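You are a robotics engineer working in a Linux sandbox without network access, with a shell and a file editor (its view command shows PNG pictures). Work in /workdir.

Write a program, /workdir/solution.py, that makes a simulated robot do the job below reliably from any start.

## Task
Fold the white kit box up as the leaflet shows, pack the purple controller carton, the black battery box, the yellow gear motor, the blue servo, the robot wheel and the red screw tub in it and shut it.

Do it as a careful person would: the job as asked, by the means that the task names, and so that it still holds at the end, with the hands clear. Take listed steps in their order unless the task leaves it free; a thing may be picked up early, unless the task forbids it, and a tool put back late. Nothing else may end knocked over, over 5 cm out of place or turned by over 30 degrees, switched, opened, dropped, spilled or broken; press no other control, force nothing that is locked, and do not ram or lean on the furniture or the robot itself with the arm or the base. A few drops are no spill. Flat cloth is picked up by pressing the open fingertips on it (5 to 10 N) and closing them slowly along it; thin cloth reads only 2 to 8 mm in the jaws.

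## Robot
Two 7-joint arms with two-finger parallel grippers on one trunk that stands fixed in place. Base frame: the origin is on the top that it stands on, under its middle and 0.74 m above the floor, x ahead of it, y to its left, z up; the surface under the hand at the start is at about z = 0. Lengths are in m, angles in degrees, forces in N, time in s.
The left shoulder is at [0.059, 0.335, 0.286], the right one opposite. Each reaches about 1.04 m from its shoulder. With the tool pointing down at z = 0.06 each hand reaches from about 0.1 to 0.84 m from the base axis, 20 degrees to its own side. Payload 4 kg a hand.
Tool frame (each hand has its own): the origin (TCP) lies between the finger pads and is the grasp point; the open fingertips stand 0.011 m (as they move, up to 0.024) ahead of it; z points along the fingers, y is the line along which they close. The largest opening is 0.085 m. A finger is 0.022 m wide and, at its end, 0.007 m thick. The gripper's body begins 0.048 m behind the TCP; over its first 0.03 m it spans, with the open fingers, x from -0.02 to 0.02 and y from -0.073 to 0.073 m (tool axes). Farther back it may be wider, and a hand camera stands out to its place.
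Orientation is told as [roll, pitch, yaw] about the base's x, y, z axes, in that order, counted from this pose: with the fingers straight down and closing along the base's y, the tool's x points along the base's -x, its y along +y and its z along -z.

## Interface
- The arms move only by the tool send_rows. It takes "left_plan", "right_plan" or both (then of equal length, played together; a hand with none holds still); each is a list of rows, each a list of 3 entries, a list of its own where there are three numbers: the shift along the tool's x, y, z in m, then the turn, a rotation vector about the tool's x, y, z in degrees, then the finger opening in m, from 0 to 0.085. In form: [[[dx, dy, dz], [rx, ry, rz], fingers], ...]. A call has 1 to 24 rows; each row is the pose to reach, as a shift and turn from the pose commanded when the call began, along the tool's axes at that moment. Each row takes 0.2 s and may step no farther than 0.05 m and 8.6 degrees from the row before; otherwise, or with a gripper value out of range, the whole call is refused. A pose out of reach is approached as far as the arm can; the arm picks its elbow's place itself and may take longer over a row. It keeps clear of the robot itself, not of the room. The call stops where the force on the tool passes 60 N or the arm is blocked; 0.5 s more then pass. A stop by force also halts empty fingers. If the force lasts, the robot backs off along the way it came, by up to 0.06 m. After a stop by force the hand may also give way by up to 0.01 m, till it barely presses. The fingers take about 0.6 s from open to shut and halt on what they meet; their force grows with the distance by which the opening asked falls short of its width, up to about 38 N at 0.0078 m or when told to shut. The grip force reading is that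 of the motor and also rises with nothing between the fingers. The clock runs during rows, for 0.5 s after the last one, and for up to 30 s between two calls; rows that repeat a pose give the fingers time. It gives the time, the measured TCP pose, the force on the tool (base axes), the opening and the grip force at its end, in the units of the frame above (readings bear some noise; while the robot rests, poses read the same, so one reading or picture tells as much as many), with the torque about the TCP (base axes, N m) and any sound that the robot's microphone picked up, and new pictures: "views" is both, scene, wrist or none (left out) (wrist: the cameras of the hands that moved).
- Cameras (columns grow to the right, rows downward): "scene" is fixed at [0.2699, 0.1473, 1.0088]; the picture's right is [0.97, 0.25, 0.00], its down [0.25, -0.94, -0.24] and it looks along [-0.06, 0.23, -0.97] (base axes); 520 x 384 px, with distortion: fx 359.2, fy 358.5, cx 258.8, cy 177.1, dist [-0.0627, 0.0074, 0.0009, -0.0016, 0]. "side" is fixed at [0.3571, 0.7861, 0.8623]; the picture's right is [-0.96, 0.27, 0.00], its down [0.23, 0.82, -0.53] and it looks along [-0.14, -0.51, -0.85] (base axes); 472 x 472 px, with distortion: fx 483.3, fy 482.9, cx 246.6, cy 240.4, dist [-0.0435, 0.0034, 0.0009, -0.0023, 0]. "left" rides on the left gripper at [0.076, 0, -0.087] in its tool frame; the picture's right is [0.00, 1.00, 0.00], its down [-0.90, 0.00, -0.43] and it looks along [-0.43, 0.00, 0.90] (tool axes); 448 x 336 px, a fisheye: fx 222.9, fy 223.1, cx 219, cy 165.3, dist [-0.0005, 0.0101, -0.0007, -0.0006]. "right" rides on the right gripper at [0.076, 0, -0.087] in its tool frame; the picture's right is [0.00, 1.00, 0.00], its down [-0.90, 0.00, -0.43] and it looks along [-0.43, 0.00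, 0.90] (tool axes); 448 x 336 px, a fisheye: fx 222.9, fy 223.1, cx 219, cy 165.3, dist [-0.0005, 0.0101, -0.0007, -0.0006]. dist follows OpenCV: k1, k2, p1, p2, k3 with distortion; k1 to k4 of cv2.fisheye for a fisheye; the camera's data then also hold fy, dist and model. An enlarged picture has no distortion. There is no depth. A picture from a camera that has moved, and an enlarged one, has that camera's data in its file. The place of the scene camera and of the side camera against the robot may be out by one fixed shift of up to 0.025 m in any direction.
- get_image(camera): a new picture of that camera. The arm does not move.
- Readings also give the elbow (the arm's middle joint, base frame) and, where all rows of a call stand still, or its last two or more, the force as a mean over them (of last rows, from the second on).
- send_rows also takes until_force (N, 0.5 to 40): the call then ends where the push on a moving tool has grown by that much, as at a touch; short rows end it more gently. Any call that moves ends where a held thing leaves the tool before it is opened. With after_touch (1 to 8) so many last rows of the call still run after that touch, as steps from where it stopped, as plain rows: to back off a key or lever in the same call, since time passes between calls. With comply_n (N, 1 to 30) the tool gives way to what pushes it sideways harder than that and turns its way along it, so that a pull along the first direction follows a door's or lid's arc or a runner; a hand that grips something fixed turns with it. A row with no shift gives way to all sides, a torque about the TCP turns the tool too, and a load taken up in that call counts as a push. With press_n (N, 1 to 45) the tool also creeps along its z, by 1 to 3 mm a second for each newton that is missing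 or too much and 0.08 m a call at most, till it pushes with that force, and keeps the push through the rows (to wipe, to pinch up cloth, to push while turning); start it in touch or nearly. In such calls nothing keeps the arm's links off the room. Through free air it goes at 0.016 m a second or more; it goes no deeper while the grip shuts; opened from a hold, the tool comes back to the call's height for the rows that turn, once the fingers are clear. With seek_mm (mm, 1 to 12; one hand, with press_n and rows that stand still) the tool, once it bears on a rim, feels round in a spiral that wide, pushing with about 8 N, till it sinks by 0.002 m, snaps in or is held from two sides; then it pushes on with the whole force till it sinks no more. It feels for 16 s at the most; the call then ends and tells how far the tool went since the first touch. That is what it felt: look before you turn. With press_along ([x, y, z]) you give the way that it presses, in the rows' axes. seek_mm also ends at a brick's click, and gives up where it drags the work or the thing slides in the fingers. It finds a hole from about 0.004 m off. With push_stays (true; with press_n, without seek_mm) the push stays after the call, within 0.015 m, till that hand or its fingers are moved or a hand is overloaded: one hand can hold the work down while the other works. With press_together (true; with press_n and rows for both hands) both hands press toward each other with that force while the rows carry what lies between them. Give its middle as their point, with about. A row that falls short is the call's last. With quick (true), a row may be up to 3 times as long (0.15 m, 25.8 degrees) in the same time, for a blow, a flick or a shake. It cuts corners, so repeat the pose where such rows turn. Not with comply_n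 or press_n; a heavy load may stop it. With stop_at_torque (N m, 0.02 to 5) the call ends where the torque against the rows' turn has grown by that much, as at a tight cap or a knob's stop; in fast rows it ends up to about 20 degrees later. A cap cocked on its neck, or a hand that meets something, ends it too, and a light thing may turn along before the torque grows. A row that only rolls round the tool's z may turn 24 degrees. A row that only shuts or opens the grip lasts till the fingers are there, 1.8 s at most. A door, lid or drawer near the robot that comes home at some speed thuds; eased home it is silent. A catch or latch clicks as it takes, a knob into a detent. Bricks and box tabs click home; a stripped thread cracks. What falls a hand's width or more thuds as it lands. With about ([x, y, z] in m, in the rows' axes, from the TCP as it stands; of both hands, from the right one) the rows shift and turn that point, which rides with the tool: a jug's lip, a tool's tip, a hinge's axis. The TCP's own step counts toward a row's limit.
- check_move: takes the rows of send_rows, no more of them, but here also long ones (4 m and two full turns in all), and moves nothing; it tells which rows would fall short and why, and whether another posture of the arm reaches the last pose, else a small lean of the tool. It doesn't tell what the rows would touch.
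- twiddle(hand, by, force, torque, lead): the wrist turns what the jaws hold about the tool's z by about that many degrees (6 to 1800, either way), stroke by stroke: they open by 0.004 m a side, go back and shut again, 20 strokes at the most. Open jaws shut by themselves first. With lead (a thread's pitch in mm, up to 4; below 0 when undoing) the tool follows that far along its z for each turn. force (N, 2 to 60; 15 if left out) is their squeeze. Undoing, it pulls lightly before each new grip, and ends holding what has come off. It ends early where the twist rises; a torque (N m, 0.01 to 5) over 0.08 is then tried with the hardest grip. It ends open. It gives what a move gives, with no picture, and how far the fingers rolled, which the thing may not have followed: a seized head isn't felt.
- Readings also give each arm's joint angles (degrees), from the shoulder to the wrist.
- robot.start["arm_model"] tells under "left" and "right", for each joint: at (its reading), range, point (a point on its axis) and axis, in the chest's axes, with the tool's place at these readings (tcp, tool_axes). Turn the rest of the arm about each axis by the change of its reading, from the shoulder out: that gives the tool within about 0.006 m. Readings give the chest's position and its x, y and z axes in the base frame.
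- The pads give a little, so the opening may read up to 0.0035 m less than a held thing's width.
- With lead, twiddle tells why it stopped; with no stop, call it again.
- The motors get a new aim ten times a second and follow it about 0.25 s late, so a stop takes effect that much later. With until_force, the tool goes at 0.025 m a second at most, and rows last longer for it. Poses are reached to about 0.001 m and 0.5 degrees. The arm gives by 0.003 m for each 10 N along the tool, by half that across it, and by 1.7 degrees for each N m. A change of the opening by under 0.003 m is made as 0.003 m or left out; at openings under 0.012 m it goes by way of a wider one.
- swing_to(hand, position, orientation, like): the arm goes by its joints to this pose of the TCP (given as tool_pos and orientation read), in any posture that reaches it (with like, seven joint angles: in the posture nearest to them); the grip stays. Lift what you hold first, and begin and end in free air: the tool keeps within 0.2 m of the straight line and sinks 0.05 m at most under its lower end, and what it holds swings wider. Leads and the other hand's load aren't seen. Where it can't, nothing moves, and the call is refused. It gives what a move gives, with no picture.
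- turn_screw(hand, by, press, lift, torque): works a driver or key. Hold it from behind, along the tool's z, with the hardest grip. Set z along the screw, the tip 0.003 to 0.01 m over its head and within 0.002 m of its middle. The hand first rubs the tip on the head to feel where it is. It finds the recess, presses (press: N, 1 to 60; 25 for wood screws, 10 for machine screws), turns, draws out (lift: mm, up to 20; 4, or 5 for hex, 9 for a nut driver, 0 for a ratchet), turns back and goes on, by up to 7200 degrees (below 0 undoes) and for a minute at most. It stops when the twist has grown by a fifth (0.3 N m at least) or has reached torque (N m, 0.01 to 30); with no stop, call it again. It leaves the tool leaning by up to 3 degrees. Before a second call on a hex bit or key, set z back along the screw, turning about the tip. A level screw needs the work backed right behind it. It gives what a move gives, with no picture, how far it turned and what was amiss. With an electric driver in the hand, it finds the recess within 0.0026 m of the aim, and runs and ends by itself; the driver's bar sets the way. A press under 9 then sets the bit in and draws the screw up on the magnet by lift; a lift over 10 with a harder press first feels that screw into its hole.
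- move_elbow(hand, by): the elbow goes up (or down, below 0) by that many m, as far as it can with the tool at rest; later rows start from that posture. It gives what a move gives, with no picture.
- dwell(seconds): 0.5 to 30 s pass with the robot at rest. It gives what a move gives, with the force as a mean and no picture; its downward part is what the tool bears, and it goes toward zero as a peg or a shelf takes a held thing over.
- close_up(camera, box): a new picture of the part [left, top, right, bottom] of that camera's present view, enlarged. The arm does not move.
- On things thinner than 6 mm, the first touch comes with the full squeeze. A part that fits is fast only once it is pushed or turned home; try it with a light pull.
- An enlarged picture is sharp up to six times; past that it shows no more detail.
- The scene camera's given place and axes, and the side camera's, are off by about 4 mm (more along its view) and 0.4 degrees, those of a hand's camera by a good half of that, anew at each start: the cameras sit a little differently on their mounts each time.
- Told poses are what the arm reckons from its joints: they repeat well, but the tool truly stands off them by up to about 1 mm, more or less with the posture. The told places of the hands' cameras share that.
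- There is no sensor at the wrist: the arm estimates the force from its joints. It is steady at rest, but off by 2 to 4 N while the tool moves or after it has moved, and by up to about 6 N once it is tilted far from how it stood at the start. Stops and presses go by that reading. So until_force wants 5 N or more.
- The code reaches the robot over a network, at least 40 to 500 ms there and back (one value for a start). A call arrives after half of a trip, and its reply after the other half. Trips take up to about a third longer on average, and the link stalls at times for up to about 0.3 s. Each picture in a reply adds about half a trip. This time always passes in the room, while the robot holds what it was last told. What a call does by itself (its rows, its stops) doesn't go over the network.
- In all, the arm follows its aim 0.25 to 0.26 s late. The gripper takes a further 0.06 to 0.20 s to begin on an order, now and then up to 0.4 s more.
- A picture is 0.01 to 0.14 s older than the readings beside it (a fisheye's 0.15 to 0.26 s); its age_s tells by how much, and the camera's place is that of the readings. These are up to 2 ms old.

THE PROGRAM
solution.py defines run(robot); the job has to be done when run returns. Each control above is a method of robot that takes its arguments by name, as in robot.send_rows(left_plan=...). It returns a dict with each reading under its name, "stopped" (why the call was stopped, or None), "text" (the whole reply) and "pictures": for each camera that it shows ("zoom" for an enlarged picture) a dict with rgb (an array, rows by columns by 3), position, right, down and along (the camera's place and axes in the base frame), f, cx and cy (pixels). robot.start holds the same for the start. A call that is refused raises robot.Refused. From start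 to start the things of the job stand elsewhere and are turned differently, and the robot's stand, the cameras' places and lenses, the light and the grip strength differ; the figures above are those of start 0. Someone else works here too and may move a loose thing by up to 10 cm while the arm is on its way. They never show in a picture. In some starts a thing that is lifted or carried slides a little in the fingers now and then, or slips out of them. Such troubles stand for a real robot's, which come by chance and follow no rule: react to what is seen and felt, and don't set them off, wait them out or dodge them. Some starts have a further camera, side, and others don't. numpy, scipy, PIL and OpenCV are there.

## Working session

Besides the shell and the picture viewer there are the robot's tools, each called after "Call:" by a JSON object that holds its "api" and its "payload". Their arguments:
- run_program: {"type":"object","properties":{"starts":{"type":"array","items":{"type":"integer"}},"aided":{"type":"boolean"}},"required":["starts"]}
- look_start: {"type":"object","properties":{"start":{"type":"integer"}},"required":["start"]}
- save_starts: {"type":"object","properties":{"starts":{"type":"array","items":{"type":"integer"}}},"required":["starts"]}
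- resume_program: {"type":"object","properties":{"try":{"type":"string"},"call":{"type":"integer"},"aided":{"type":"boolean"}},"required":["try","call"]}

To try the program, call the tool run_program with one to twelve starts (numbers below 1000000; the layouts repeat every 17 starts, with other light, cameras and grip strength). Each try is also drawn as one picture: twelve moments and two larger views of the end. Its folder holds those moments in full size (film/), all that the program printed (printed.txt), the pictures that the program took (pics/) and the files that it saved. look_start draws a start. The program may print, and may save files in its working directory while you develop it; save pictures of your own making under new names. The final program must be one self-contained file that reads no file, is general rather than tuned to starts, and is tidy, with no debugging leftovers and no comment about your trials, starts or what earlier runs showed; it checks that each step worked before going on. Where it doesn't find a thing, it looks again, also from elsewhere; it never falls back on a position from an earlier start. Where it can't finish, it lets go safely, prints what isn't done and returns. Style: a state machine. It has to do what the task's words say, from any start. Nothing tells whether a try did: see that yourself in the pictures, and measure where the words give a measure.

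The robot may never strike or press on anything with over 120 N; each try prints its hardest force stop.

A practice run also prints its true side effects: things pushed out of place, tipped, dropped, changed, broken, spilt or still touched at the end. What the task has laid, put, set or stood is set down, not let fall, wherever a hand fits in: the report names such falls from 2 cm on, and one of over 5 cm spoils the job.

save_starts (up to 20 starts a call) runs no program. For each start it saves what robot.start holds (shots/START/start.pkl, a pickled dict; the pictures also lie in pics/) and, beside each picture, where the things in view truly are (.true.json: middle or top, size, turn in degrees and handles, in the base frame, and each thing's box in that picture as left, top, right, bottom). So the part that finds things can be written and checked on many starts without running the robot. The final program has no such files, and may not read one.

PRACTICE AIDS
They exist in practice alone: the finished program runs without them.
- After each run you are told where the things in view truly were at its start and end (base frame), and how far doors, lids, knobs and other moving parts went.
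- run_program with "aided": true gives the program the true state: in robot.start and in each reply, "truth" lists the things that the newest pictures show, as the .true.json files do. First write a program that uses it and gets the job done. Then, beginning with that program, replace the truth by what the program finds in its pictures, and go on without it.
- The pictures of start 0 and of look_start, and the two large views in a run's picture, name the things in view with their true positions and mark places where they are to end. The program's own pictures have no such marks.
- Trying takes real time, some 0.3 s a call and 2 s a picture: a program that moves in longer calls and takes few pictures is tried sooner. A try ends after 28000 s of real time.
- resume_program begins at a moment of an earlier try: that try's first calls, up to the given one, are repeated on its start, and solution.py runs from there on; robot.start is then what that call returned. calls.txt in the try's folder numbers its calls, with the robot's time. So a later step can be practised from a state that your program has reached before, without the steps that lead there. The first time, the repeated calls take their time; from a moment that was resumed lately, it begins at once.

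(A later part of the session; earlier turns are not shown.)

```bash
cd /workdir && cat src/37*.py src/38*.py; sed -n 22,60p src/10*.py
```

```text
# ---------------------------------------------------------------- pictures

TABLE_TINT = vec(0.537, 0.69, 0.582)
# The middle and spread of each paint's hue, and its least saturation.
HUES = {"red": (358, 14, 0.3), "orange": (27, 11, 0.3), "yellow": (53, 15, 0.3), "blue": (226, 22, 0.19),
        "purple": (275, 24, 0.26)}
# Black is glossy, so it is tried with several limits of brightness.
BLACKS = {"black": 0.22, "soot": 0.3, "charcoal": 0.39, "slate": 0.49, "pewter": 0.61}
POLE_SPHERES = np.array([(0, 0, z, 0.05) for z in (0.02, 0.06)] + [(x, 0, 0.09, 0.042) for x in (-0.09, -0.04, 0.025)]
                        + [(*MAST(Z * z), 0.028) for z in np.arange(0, 0.8, 0.03)])
BASE_SPHERES = np.array([(x, y, z, 0.053 if z < 0.2 else 0.068) for x, y in ARM_FOOT.values()
                         for z in np.arange(0.01, 0.32, 0.04)])


def ramp(values, zero, width):
    return np.clip((values - zero) / width, -1, 1)


def table_gains(rgb):
    """The gains that make the card white, judged by the table's colour; None if too little of it shows."""
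    colour = cv2.blur(rgb.astype(np.float32), (5, 5))[::3, ::3]
    green = colour[(colour[..., 1] > 1.04 * colour[..., 0] + 1) & (colour[..., 1] > 1.1 * colour[..., 2])]
    green = green[green[:, 1] <= max(245, np.percentile(green[:, 1], 20))] if len(green) > 4000 else green
    return TABLE_TINT / np.median(green, 0) if len(green) > 800 else None


class View:
    """A picture with its camera, and what its pixels say for or against each paint."""

    def __init__(self, camera, picture, gains, robot_spheres):
        self.camera, self.fisheye = camera, picture.get("model") == "fisheye"
        self.told = self.frame = Frame(picture["position"], np.array([picture[k] for k in ("right", "down", "along")]).T)
        self.focus, self.middle = vec(picture["f"], picture.get("fy", picture["f"])), vec(picture["cx"], picture["cy"])
        self.dist = np.array(picture.get("dist", np.zeros(5)), float)
        self.colour = cv2.GaussianBlur(np.minimum(picture["rgb"] * gains, 252 * gains.min()).astype(np.float32), (0, 0), 0.6)
        self.glare = cv2.blur(np.float32(picture["rgb"].max(-1) >= 250), (3, 3))
        self.size, self.contrast = self.colour.shape[1::-1], self.colour[..., 1] - self.colour[..., 0]
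        red, green, blue = np.moveaxis(cv2.GaussianBlur(self.colour, (0, 0), 0.6) + 0.02, 2, 0)
        self.rays = self.coarse_rays()
        rim = self.enlarged(self.rays[..., 2] < 0.47)
        self.green = np.minimum(ramp(np.log(green / red), 0.11, 0.05), ramp(np.log(green / blue), 0.03, 0.05))
        self.green[rim | (green < 0.17)] = -1
        self.robot = self.covered_by(robot_spheres) | rim

    def coarse_rays(self):
        lens = np.array([[self.focus[0], 0, self.middle[0]], [0, self.focus[1], self.middle[1]], [0, 0, 1]])
        grid = np.stack(np.meshgrid(*[np.arange(1.5, n, 4) for n in self.size]), -1)
        flat = (cv2.fisheye if self.fisheye else cv2).undistortPoints(grid.reshape(-1, 1, 2), lens, self.dist)
        return unit(np.c_[flat[:, 0], np.ones(len(flat))]).reshape(*grid.shape[:2], 3).astype(np.float32)

    def enlarged(self, coarse_mask):
        return cv2.resize(coarse_mask.astype(np.uint8), self.size, interpolation=cv2.INTER_NEAREST) > 0

    def covered_by(self, spheres):
        centres = self.frame.local(spheres[:, :3])
        beyond = dot(centres, centres) - spheres[:, 3] ** 2
        near = self.rays @ centres[beyond > 0].T.astype(np.float32) > np.sqrt(beyond[beyond > 0])
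        return self.enlarged(ndimage.binary_dilation(near.any(-1)))

    def off(self, table):
        """The pixels that look past the table."""
        rays = self.rays @ self.frame.axes.T
        ground = self.frame.origin + rays * (self.frame.origin[2] / np.maximum(-rays[..., 2:], 1e-3))
        return self.enlarged((table.distance(ground * (1, 1, 0)) > -0.004) | (rays[..., 2] > -0.05))

    def lens(self, local):
        x, y, z = np.moveaxis(local, -1, 0)
        if self.fisheye:
            radius = np.hypot(x, y) + 1e-9
            angle = np.arctan2(radius, z)
            scale = angle * np.polyval([*self.dist[::-1], 1], np.minimum(angle, 1.4) ** 2) / radius
            u, v = x * scale, y * scale
        else:
            (k1, k2, p1, p2, k3), u, v = self.dist, x / np.maximum(z, 0.02), y / np.maximum(z, 0.02)
            square = np.minimum(u * u + v * v, 2.0)
            scale = 1 + square * (k1 + square * (k2 + square * k3))
            u, v = (u * (scale + 2 * p1 * v + 2 * p2 * u) + p2 * square, v * (scale + 2 * p2 * u + 2 * p1 * v) + p1 * square)
        return np.clip(np.stack([u, v], -1) * self.focus + self.middle, -3000, 3000)

    def pixels(self, points):
        return self.lens(self.frame.local(points))

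    @staticmethod
    def sample(image, pixels, outside=0.0):
        return cv2.remap(image, pixels.astype(np.float32), None, cv2.INTER_LINEAR, None, cv2.BORDER_CONSTANT, outside)

    def mask(self, outlines):
        mask, ends = np.zeros(self.size[::-1], np.uint8), np.cumsum([len(outline) for outline in outlines])
        for corners in np.split(self.pixels(np.concatenate(outlines)), ends[:-1]):
            cv2.fillPoly(mask, [np.int32(corners * 8 + 0.5)], 1, shift=3)
        return mask

    def evidence(self, paint, unsure):
        """From 1 for a pixel of this paint to -1 for another; 0 where it is unsure, unless the table shows."""
        hue, saturation, value = np.moveaxis(cv2.cvtColor(self.colour, cv2.COLOR_RGB2HSV), 2, 0)
        plain, hidden = np.minimum(-self.green, ramp(saturation, 0.3, -0.06)), self.robot
        if paint == "card":
            verdict = np.where(self.green > 0, -self.green, np.maximum(np.minimum(plain, ramp(value, 0.45, 0.1)), 0))
        elif paint == "grey":
            verdict = cv2.morphologyEx(np.minimum(plain, ramp(value, 0.8, -0.08)), cv2.MORPH_CLOSE, self.brush(0.05))
            verdict = np.minimum(verdict, -self.green)
        elif paint in BLACKS:
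            vivid = cv2.dilate(np.uint8((saturation > 0.4) & (value > 0.22) & (self.green < 0)), self.brush(0.008))
            verdict = np.minimum(np.maximum(plain, ramp(value, 0.25, -0.05)), ramp(value, BLACKS[paint], -0.05))
            verdict = cv2.morphologyEx(np.where(vivid, np.minimum(verdict, -0.3), verdict), cv2.MORPH_CLOSE, self.brush(0.007))
        else:
            middle, spread, palest = HUES[paint]
            verdict = np.minimum.reduce([ramp(saturation * (1 + self.glare), np.where(hidden, 0.5, palest), 0.06),
                                         ramp(value, 0.2, 0.05), ramp(np.abs(wrap(hue - middle)), spread, -3)])
            verdict = np.maximum(verdict, self.hulls(verdict > 0))
            hidden = hidden & (verdict < 0)
        return np.where((hidden | unsure) & (self.green < 0), 0, verdict).astype(np.float32)

    def brush(self, size):
        """A square of about this size on the table."""
        return np.ones((2 * round(size / 2 * self.focus[0] / self.frame.origin[2]) + 1,) * 2)

    def hulls(self, mask):
        """1 within the hull of each patch, which takes in its print and labels, and -1 outside."""
        filled, joined = np.zeros(mask.shape, np.uint8), cv2.morphologyEx(np.uint8(mask), cv2.MORPH_CLOSE, self.brush(0.008))
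        for patch in cv2.findContours(joined, cv2.RETR_EXTERNAL, cv2.CHAIN_APPROX_SIMPLE)[0]:
            cv2.fillConvexPoly(filled, cv2.convexHull(patch), 1)
        return cv2.erode(filled, np.ones((3, 3))) * 2.0 - 1

    def lettering(self, field):
        """How clearly (up to 1) light letters stand on a dark field that is even at both ends."""
        values = self.sample(self.colour[..., 1], self.pixels(field))
        middle, ends = values[:, len(values[0]) // 4:-len(values[0]) // 4], values[:, [0, 1, -2, -1]]
        return np.clip((np.percentile(middle, 85) - np.percentile(ends, 80)) / 0.17, 0, 1)

    def ground(self, pixel, height):
        """Where the sight through a pixel comes down to a height."""
        ray = self.frame.axes @ self.rays[int(pixel[1] / 4), int(pixel[0] / 4)]
        return self.frame.origin + ray * (self.frame.origin[2] - height) / max(-ray[2], 1e-3)


class Shape:
    """Flat painted outlines in a thing's own frame and, if that tells it from a shadow, the field with its letters."""

    def __init__(self, parts, letters=None):
        self.outlines, self.letters = collections.defaultdict(list), letters
        for paint, outline in parts:
            self.outlines[paint].append(outline)
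        self.paint = parts[0][0]
        self.radius = max(np.linalg.norm(outline[:, :2], axis=1).max() for _, outline in parts)
        self.cell = np.clip(self.radius / 10, 0.003, 0.01)

    def placed(self, frame, paint=None):
        return [frame(outline) for name, outlines in self.outlines.items() if paint in (None, name) for outline in outlines]

    def layers(self, thickness):
        layers = collections.defaultdict(list)
        for paint, outlines in self.outlines.items():
            for outline in outlines:
                layers[paint, int(outline[:, 2].mean() / thickness)].append(outline)
        return layers


def slab(x0, x1, y0, y1, z=0.0):
    return dense_outline(np.array([(x0, y0, z), (x1, y0, z), (x1, y1, z), (x0, y1, z)], float), 0.03)


def prism(paint, outline, height):
    return [(paint, outline + Z * z) for z in np.linspace(0.003, 0.003 + height, 4)]


def disc(radius, z):
    return np.array([(*polar(radius, angle), z) for angle in range(0, 360, 20)])


def box_shape(folds):
    frames = panel_frames(Frame(), folds)
    return Shape([("card", frames[name](rim)) for name, rim in RIMS.items()])


class Judge:
    """Scores placed shapes against some views."""

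    def __init__(self, views, unsure):
        self.views, self.unsure, self.known = views, [unsure(view) for view in views], {}

    def evidence(self, paint):
        if paint not in self.known:
            self.known[paint] = [view.evidence(paint, unsure) for view, unsure in zip(self.views, self.unsure)]
        return zip(self.views, self.known[paint])

    def tally(self, shape, frame):
        """The sum of the evidence under the shape, and the sum of its sizes."""
        under = [image[view.mask(shape.placed(frame, paint)) > 0]
                 for paint in shape.outlines for view, image in self.evidence(paint)]
        return sum(float(values.sum()) for values in under), sum(float(np.abs(values).sum()) for values in under)

    def score(self, shape, frame):
        return self.tally(shape, frame)[0]

    def climb(self, shape, frame, step, finest=0.0008):
        """The best frame near this one."""
        best = self.score(shape, frame)
        while step > finest:
            moves = np.r_[np.eye(3), -np.eye(3)] * (step, step, np.degrees(step / shape.radius))
            improved = False
            for move in moves:
                trial = frame.moved(*move)
                score = self.score(shape, trial)
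                if score > best:
                    best, frame, improved = score, trial, True
            step = step if improved else step / 2
        return frame

    def ground_map(self, paint, points):
        """The least evidence that any view has for each point of a grid."""
        seen = np.array([view.sample(image, view.pixels(points)) for view, image in self.evidence(paint)])
        least = np.where(np.abs(seen) > 0.05, seen, 2).min(0)
        return np.where(least < 2, least, 0).astype(np.float32)

    def search(self, shape, centre, reach, count):
        """The likeliest frames of a shape within reach of a place: its paint ends at its outline and has no gaps."""
        cell = shape.cell
        half, span = int(shape.radius / cell) + 4, int(reach / cell)
        ticks = np.arange(-span - half, span + half + 1) * cell
        layers = shape.layers(0.045)
        heights = {key: np.concatenate(outlines)[:, 2].mean() for key, outlines in layers.items()}
        maps = {key: self.ground_map(key[0], np.stack(np.meshgrid(centre[0] + ticks, centre[1] + ticks, [z]), -1)[:, :, 0])
                for key, z in heights.items()}
        yaws, scores = np.arange(0, 360, 6 if shape.radius > 0.1 else 15), []
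        for yaw in yaws:
            stamps = {key: np.zeros((2 * half + 1,) * 2, np.float32) for key in layers}
            for key, stamp in stamps.items():
                for outline in layers[key]:
                    cv2.fillPoly(stamp, [np.int32(((outline @ turn(Z, yaw).T)[:, :2] / cell + half) * 8)], 1, shift=3)
            whole, score, block = np.max(list(stamps.values()), 0), 0, np.ones((5, 5))
            for key, stamp in stamps.items():
                rim = stamp * (1 - cv2.erode(whole, block)) - cv2.dilate(stamp, block) * (1 - whole)
                score += cv2.matchTemplate(maps[key], rim, cv2.TM_CCORR)
                score += cv2.matchTemplate(np.minimum(maps[key], 0), stamp, cv2.TM_CCORR)
            scores.append(score)
        scores = np.array(scores)
        peaks = np.argwhere(scores == ndimage.maximum_filter(scores, (7, 9, 9), mode=("wrap", "nearest", "nearest")))
        peaks = peaks[np.argsort(-scores[tuple(peaks.T)])[:count]]
        return [Frame.on_table(centre[0] + (i - span) * cell, centre[1] + (j - span) * cell, yaws[k]) for k, j, i in peaks]

    def outline_score(self, shape, frame):
        """The same measure as in the search, taken in the pictures themselves."""
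        score, block = 0.0, np.ones((9, 9))
        for paint in shape.outlines:
            for view, image in self.evidence(paint):
                mask = view.mask(shape.placed(frame, paint))
                score += image[cv2.erode(mask, block) < mask].sum() - image[cv2.dilate(mask, block) > mask].sum()
                score += np.minimum(image[mask > 0], 0).sum()
        return score

    def candidates(self, shape, centre, reach, count):
        """Frames that a shape may have within reach of a place, the best first."""
        frames = [self.climb(shape, frame, shape.cell, shape.cell / 3) for frame in self.search(shape, centre, reach, count)]
        return sorted(frames, key=lambda frame: -self.outline_score(shape, frame))

    def find(self, shape, centre, reach, count=3):
        return self.climb(shape, self.candidates(shape, centre, reach, count)[0], shape.cell / 3, 0.0004)

    def patches(self, shape):
        """The places of the patches that have a shape's paint and about its size."""
        for view, image in self.evidence(shape.paint):
            _, _, stats, middles = cv2.connectedComponentsWithStats(np.uint8(image > 0))
            for area, middle in zip(stats[1:, cv2.CC_STAT_AREA], middles[1:]):
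                frame = Frame(view.ground(middle, 0.018) * (1, 1, 0))
                if area > 15 and 0.4 < area / max(view.mask(shape.placed(frame)).sum(), 1) < 2.2:
                    yield frame

    def fit(self, shape, place):
        """The best frame of a small shape near a place."""
        frames = [self.climb(shape, place.moved(0, 0, yaw), 0.004, 0.0015) for yaw in range(0, 360, 45)]
        return self.climb(shape, max(frames, key=lambda frame: self.score(shape, frame)), 0.001, 0.0004)

    def coverage(self, shape, frame):
        """How well the visible part of a shape's main paint is borne out (up to 1) by the view that does so best."""
        best = 0.0
        for view, image in self.evidence(shape.paint):
            mask = view.mask(shape.placed(frame, shape.paint))
            ring = image[cv2.dilate(mask, np.ones((9, 9))) > cv2.dilate(mask, np.ones((3, 3)))]
            inside = image[mask > 0]
            area = max(np.count_nonzero(inside), 0.7 * len(inside), 30)
            rating = (inside.sum() - np.maximum(ring[ring != 0] + 0.3, 0).sum()) / area
            best = max(best, rating if shape.letters is None else rating * view.lettering(frame(shape.letters)))
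        return best
# ---------------------------------------------------------------- following the box

CAMERAS = ("scene", "side", "left", "right")
CREASES = [name for name in PANELS if name != "floor"]
MOUNT_SPREAD = {"scene": (0.013, 0.45), "side": (0.013, 0.45), "left": (0.0025, 0.25), "right": (0.0025, 0.25)}
POSTURE_SPREAD = {"scene": (0.0003, 0.01), "side": (0.0003, 0.01), "left": (0.0005, 0.08), "right": (0.0005, 0.08)}


def edge_samples():
    """Points along the panels' edges: their panel, place and direction."""
    names, points, tangents = [], [], []
    for name, panel in PANELS.items():
        rim = dense_outline(panel.outline, 0.008)
        steps = np.roll(rim, -1, 0) - rim
        long = np.linalg.norm(steps, axis=1) > 0.004
        names += [name] * long.sum()
        points.append((rim + steps / 2)[long])
        tangents.append(unit(steps[long]))
    return names, np.concatenate(points), np.concatenate(tangents)


EDGE_PANELS, EDGE_POINTS, EDGE_TANGENTS = edge_samples()
EDGE_CARRIED = np.array([[carried_by(name, [crease]) for crease in CREASES] for name in EDGE_PANELS])


def six(spread):
    return np.repeat([spread[0], np.radians(spread[1])], 3)


class Tracker:
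    """The box's place, its creases and the cameras' mounts, fitted together to the card's outline on the table."""

    def __init__(self):
        self.state = np.zeros(3 + len(CREASES) + 6 * len(CAMERAS))
        self.cov = np.diag(np.r_[np.ones(3), np.full(len(CREASES), np.radians(0.7)),
                                 np.ravel([six(MOUNT_SPREAD[camera]) for camera in CAMERAS])] ** 2)
        self.fast = set()

    @property
    def box(self):
        return Frame.on_table(*self.state[:2], np.degrees(self.state[2]))

    @property
    def folds(self):
        return dict(zip(CREASES, np.degrees(self.state[3:])))

    def doubt(self, crease=None):
        """How unsure a crease's angle is, or else the place of the card's far ends."""
        spread = np.sqrt(np.diag(self.cov))
        return np.degrees(spread[3 + CREASES.index(crease)]) if crease else np.linalg.norm(spread[:3] * (1, 1, 0.2))

    def reset(self, index, value, spread):
        self.state[index], self.cov[index], self.cov[:, index] = value, 0, 0
        self.cov[index, index] = spread ** 2

    def put_box(self, frame, spread):
        for index, value in enumerate((*frame.origin[:2], np.radians(frame.yaw))):
            self.reset(index, value, spread * (5 if index == 2 else 1))

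    def put_folds(self, folds, spread):
        for name, angle in folds.items():
            self.reset(3 + CREASES.index(name), np.radians(angle), np.radians(spread))

    def fasten(self, folds):
        self.put_folds(folds, 0.2)
        self.fast |= set(folds)

    def loosen(self, shift, bend):
        bends = np.radians([0 if name in self.fast else bend if abs(angle) > 3 else 0.3 * bend
                            for name, angle in self.folds.items()])
        self.cov += np.diag(np.r_[shift, shift, 5 * shift, bends, np.tile(six((0.00005, 0.005)), len(CAMERAS))] ** 2)

    @staticmethod
    def mount_index(view):
        return 3 + len(CREASES) + 6 * CAMERAS.index(view.camera) + np.arange(6)

    def aim(self, view, extra=0.0):
        error = self.state[self.mount_index(view)] + extra
        view.frame = view.told @ Frame(error[:3], Rotation.from_rotvec(error[3:]).as_matrix())

    def edges(self):
        """The edge samples in the base frame: places, directions, their panels' normals, and how the state moves them."""
        frames, box = panel_frames(self.box, self.folds), self.box
        axes = np.array([frames[name].axes for name in EDGE_PANELS])
        points = np.einsum("nij,nj->ni", axes, EDGE_POINTS) + [frames[name].origin for name in EDGE_PANELS]
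        pivots = np.array([frames[name].axes @ np.cross(PANELS[name].outward, Z) for name in CREASES])
        centres = np.array([frames[name](PANELS[name].crease) for name in CREASES])
        bending = np.cross(pivots, points[:, None] - centres) * EDGE_CARRIED[..., None]
        sliding = np.stack([X + 0 * points, Y + 0 * points, np.cross(Z, points - box.origin)], 1)
        return points, np.einsum("nij,nj->ni", axes, EDGE_TANGENTS), axes[:, :, 2], np.concatenate([sliding, bending], 1)

    @staticmethod
    def measure(view, card, outlines, edges, reach):
        """For the outline's samples that a view shows: how far outside the seen edge lies (px), and the slopes of that."""
        points, tangents, faces, motions = edges
        local = view.frame.local(points)
        pixels = view.lens(local)
        slopes = np.stack([view.lens(local + 1e-4 * axis) - pixels for axis in np.eye(3)], -1) / 1e-4
        along = unit(np.einsum("nij,nj->ni", slopes, tangents @ view.frame.axes))
        normals = along[:, ::-1] * (1, -1)
        thickness = np.abs(dot(normals, np.einsum("nij,nj->ni", slopes, faces @ view.frame.axes))) * CARD / 2
        mask = view.mask(outlines).astype(np.float32)
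        covered = [view.sample(mask, (pixels + side * 2.5 * normals)[None], 1.0)[0] for side in (1, -1)]
        normals = normals * np.sign(covered[1] - covered[0])[:, None]
        keep = np.flatnonzero((np.abs(covered[1] - covered[0]) > 0.9) & (local[:, 2] > 0.03))
        if not len(keep):
            return np.zeros(0), np.zeros((0, motions.shape[1] + 6)), np.zeros(0)
        offsets = np.arange(-reach - 3, reach + 3.1, 0.5)
        line = pixels[keep, None] + (thickness[keep, None] + offsets)[..., None] * normals[keep, None]
        profile = sum(view.sample(view.contrast, line + aside * along[keep, None]) for aside in (-1.5, 0, 1.5)) / 3
        rise = np.gradient(profile, axis=1)
        inside, outside = view.sample(card, line), view.sample(view.green, line)
        valid = (inside[:, :-12] > 0.3) & (outside[:, 12:] > 0.3)
        strength = np.where(valid, rise[:, 6:-6], 0) * np.exp(-0.5 * (offsets[6:-6] / reach) ** 2)
        found = strength.max(1) > 0.008
        window = strength.argmax(1)[:, None] + 6 + np.arange(-4, 5)
        peak = np.take_along_axis(rise, window, 1)
        peak = np.maximum(peak - 0.4 * peak[:, 4:5], 0) + 1e-9
        misses = (dot(peak, offsets[window]) / peak.sum(1))[found]
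        keep = keep[found]
        pull = np.einsum("ni,nij->nj", normals[keep], slopes[keep])
        slope = np.c_[np.einsum("nj,nkj->nk", pull @ view.frame.axes.T, motions[keep]), -pull, np.cross(pull, local[keep])]
        return misses, slope, np.hypot(0.5, 0.0005 * np.linalg.norm(pull, axis=1))

    def update(self, judge):
        """Take a judge's views in; gives the number of edge samples that fit."""
        seen = list(judge.evidence("card"))
        size, own = len(self.state), 3 + len(CREASES)
        prior = np.r_[self.state, np.zeros(6 * len(seen))]
        trust = np.diag(np.r_[np.zeros(size), np.ravel([six(POSTURE_SPREAD[view.camera]) for view, _ in seen]) ** -2.0])
        trust[:size, :size] = np.linalg.inv(self.cov)
        state = prior.copy()
        for reach in (11, 8, 6, 4, 3, 2.5, 2.5):
            information, gradient, fitting = trust.copy(), trust @ (prior - state), 0
            edges, outlines = self.edges(), box_shape(self.folds).placed(self.box)
            for k, (view, card) in enumerate(seen):
                posture = size + 6 * k + np.arange(6)
                self.aim(view, state[posture])
                misses, slope, noise = self.measure(view, card, outlines, edges, reach)
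                index, slope = np.r_[:own, self.mount_index(view), posture], np.c_[slope, slope[:, own:]]
                weights = 0.3 / noise ** 2 / (1 + (misses / (0.4 * reach)) ** 2) ** 2
                information[np.ix_(index, index)] += (slope.T * weights) @ slope
                gradient[index] += slope.T @ (weights * misses)
                fitting += np.sum(np.abs(misses) < 1.2)
            cov = np.linalg.inv(information)
            state += cov @ gradient
            self.state = state[:size].copy()
        self.cov = cov[:size, :size]
        return fitting




def vec(*values):
    return np.array(values, float)


def unit(v):
    return v / np.maximum(np.linalg.norm(v, axis=-1, keepdims=True), 1e-12)


def dot(a, b):
    return np.sum(a * b, -1)


def turn(axis, degrees):
    return Rotation.from_rotvec(unit(np.asarray(axis, float)) * np.radians(degrees)).as_matrix()


def wrap(degrees, period=360.0):
    return (degrees + period / 2) % period - period / 2


def polar(radius, degrees):
    return radius * np.cos(np.radians(degrees)), radius * np.sin(np.radians(degrees))


class Frame:
    """A rigid placement: origin and axes (columns) in the parent's frame."""

    def __init__(self, origin=(0, 0, 0), axes=np.eye(3)):
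        self.origin, self.axes = np.array(origin, float), np.array(axes, float)

    @classmethod
    def on_table(cls, x, y, yaw):
        return cls((x, y, 0), turn(Z, yaw))

    @property
    def yaw(self):
        return np.degrees(np.arctan2(self.axes[1, 0], self.axes[0, 0]))
```

```bash
cd /workdir && awk 'length>120{print FILENAME":"FNR": "length}' src/*.py | wc -l; awk 'length>120{print FILENAME":"FNR": "$0}' src/*.py; python3 -m pyflakes --version; python3 -m pycodestyle --version; which black ruff flake8
```

```text
47
src/20_planner.py:221:         parts = [(frames[0], slice(None))] + [(frame, slice(-1, None)) for frame in frames[1:]] + [(frames[-1], slice(1))]
src/20_planner.py:305:         room = np.minimum(room, clearance(self.room + POLE + ARM_BASE[OTHER[hand]], limbs, LIMB_RADII).min(1, initial=1))
src/20_planner.py:347:             gap_between(spheres, other, ARM_RADII) - 0.008, clearance(ARM_BASE[hand], gripper, HAND_RADII), own.min((1, 2)),
src/20_planner.py:381:             aim = self.ends[count // 2 % 2] + self.random.uniform(0, 1) * (self.ends.mean(0) - self.ends[count // 2 % 2])
src/20_planner.py:401:             kept = [p for p, mark in zip(way, marks) if mark < cuts[0]] + [a, b] + [p for p, mark in zip(way, marks) if mark > cuts[1]]
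src/30_strokes.py:105:             (0.05, 0.045, SLOW), (0.025, 0.062, SLOW), (-0.007, 0.068, SLOW), (-0.028, 0.06, SLOW), (-0.02, 0.125, EASY)]
src/30_strokes.py:118:         fold=[(-0.012, 0.024, HOVER, 0.067, FAST), (-0.012, 0.024, 0.016, 0.067, 0.025), (-0.05, 0.028, 0.017, 0.06, EASY),
src/30_strokes.py:120:               (-0.05, -0.004, 0.03, 0.012, 0.008), (-0.042, 0.005, 0.031, 0.012, SLOW), (-0.038, 0.005, 0.031, 0.066, EASY),
src/30_strokes.py:171:         for x, y, aside, back in ((0.015, 0.045, 22, 0), (0.015, 0.045, 22, -14), (0, 0.05, 10, 20), (0.04, 0.035, 15, 0)):
src/30_strokes.py:211:     way += [(88 * share, 88 - 46 * share, 0.014, 0, 0, 0.012 if share else SLOW) for share in np.r_[0, np.linspace(0, 1, 7)]]
src/30_strokes.py:214:     frames = [panel_frames(Frame(), {"back wall": back_wall, "tuck flap": tuck})["tuck flap"] for back_wall, tuck, *_ in way]
src/30_strokes.py:265:         strokes.append(Stroke(rows, [turn(X, -slant) @ upright for _, _, slant, _ in way], lean_price(lean, 55), **parts))
src/30_strokes.py:349:     return place_strokes(kind, leans, slot_of(kind)).avoiding(standing_blocks(Frame(), folds), allowance=0.022, weight=3)
src/33_steps.py:34:         angles = ((22, 0, 60), (42, 15, 60), (45, 42, 60), (66, 48, 60), (84, 52, 58), (85, 68, 62), (88, 80, 75), (89, 91, 88))
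src/35_placing.py:64:         return np.minimum.reduce([self.least_under(self.low, points[~raised]), self.least_under(self.high, points[raised]),
src/35_placing.py:87:                 if b == a + 1 or (passed > min(room[a:b + 1].min(), 0.02) - 0.002 and abs(line[-1, 0] - line[0, 0]) < 20):
src/35_placing.py:137:         """Nodes of the lattice at which the job can go on, the best first; the search widens till it finds a good one."""
src/35_placing.py:165:                 return (part, choice) if count == len(frames) or self.first_leg(frames[count - 1:], grips, None) else None
src/37_pictures.py:32:         self.told = self.frame = Frame(picture["position"], np.array([picture[k] for k in ("right", "down", "along")]).T)
src/37_pictures.py:35:         self.colour = cv2.GaussianBlur(np.minimum(picture["rgb"] * gains, 252 * gains.min()).astype(np.float32), (0, 0), 0.6)
src/37_pictures.py:77:             u, v = (u * (scale + 2 * p1 * v + 2 * p2 * u) + p2 * square, v * (scale + 2 * p2 * u + 2 * p1 * v) + p1 * square)
src/37_pictures.py:105:             verdict = cv2.morphologyEx(np.where(vivid, np.minimum(verdict, -0.3), verdict), cv2.MORPH_CLOSE, self.brush(0.007))
src/37_pictures.py:120:         filled, joined = np.zeros(mask.shape, np.uint8), cv2.morphologyEx(np.uint8(mask), cv2.MORPH_CLOSE, self.brush(0.008))
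src/37_pictures.py:149:         return [frame(outline) for name, outlines in self.outlines.items() if paint in (None, name) for outline in outlines]
src/37_pictures.py:223:         maps = {key: self.ground_map(key[0], np.stack(np.meshgrid(centre[0] + ticks, centre[1] + ticks, [z]), -1)[:, :, 0])
src/37_pictures.py:240:         return [Frame.on_table(centre[0] + (i - span) * cell, centre[1] + (j - span) * cell, yaws[k]) for k, j, i in peaks]
src/37_pictures.py:254:         frames = [self.climb(shape, frame, shape.cell, shape.cell / 3) for frame in self.search(shape, centre, reach, count)]
src/38_tracking.py:82:         """The edge samples in the base frame: places, directions, their panels' normals, and how the state moves them."""
src/38_tracking.py:90:         return points, np.einsum("nij,nj->ni", axes, EDGE_TANGENTS), axes[:, :, 2], np.concatenate([sliding, bending], 1)
src/38_tracking.py:94:         """For the outline's samples that a view shows: how far outside the seen edge lies (px), and the slopes of that."""
src/38_tracking.py:122:         slope = np.c_[np.einsum("nj,nkj->nk", pull @ view.frame.axes.T, motions[keep]), -pull, np.cross(pull, local[keep])]
src/39_room.py:8: MOTOR_BODY = [("yellow", slab(-0.0155, end, -0.011, 0.011, z)) for end, z in ((0.003, 0.003), (0.009, 0.013), (0.0155, 0.022))]
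src/39_room.py:106:         frames, ends = panel_frames(self.tracker.box, self.tracker.folds), np.array([view.frame.origin, place + 0.01 * Z])
src/39_room.py:134:             return sorted(frames, key=lambda f: shape is LEAFLET and (f.origin - middle) @ across * (f.axes[:, 1] @ across) < 0)
src/39_room.py:160:         heaps = ndimage.binary_opening(other & shown, np.ones((4, 4))) | ndimage.binary_opening(other, np.ones((14, 14)))
src/40_motion.py:9:     return Pose(a.position + (b.position - a.position) * share, a.axes @ Rotation.from_rotvec(twist * share).as_matrix(),
src/40_motion.py:138:         beginnings = [[]] + [[(hand, rests[hand][rank])] for rank in range(3) for hand in HANDS if rank < len(rests[hand])]
src/40_motion.py:139:         beginnings += [[(hand, rests[hand][-1]) for hand in order] for order in (HANDS, HANDS[::-1]) if all(rests.values())]
src/40_motion.py:140:         orders = [first + [(hand, goals[hand]) for hand in order] for first in beginnings for order in itertools.permutations(goals)
src/40_motion.py:141:                   if set(in_the_way) <= set(dict(first)) and not (first and first[-1][0] == order[0] and len(goals) > 1)]
src/40_motion.py:147:                     postures = Router(self.planner, hand, joints[hand], goal, widths[hand], obstacles, other).route(rounds)
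src/40_motion.py:161:         keep_off = {**{hand: self.spheres(hand) for hand in HANDS}, **{choice.hand: choice.spheres for choice in choices}}
src/50_job.py:118:         along = eyes.table.frame.axes[:, 0] * np.sign((self.box.origin - eyes.tray.origin) @ eyes.table.frame.axes[:, 0])
src/50_job.py:291:         places = [(place, 0.3, 0.24) for place in (self.last_place, eyes.tray.origin, self.box.origin) if place is not None]
src/50_job.py:310:         places = {**self.eyes.items, **{other: self.box @ slot_of(KINDS[other]) for other in set(KINDS) - set(self.todo)}}
src/50_job.py:316:         options.room = np.minimum(options.room, 2 * clearance(obstacles, item(options.spheres), HAND_RADII).min(1) + 0.012)
src/50_job.py:439:         room = np.minimum(clearance(others, spots[:, None]), 0.06) - 0.05 * np.linalg.norm(spots - grip.origin.origin, axis=1)
python3.13: No module named pyflakes
python3.13: No module named pycodestyle
which: no black in (/usr/local/sbin:/usr/local/bin:/usr/sbin:/usr/bin:/sbin:/bin)
which: no ruff in (/usr/local/sbin:/usr/local/bin:/usr/sbin:/usr/bin:/sbin:/bin)
which: no flake8 in (/usr/local/sbin:/usr/local/bin:/usr/sbin:/usr/bin:/sbin:/bin)
```

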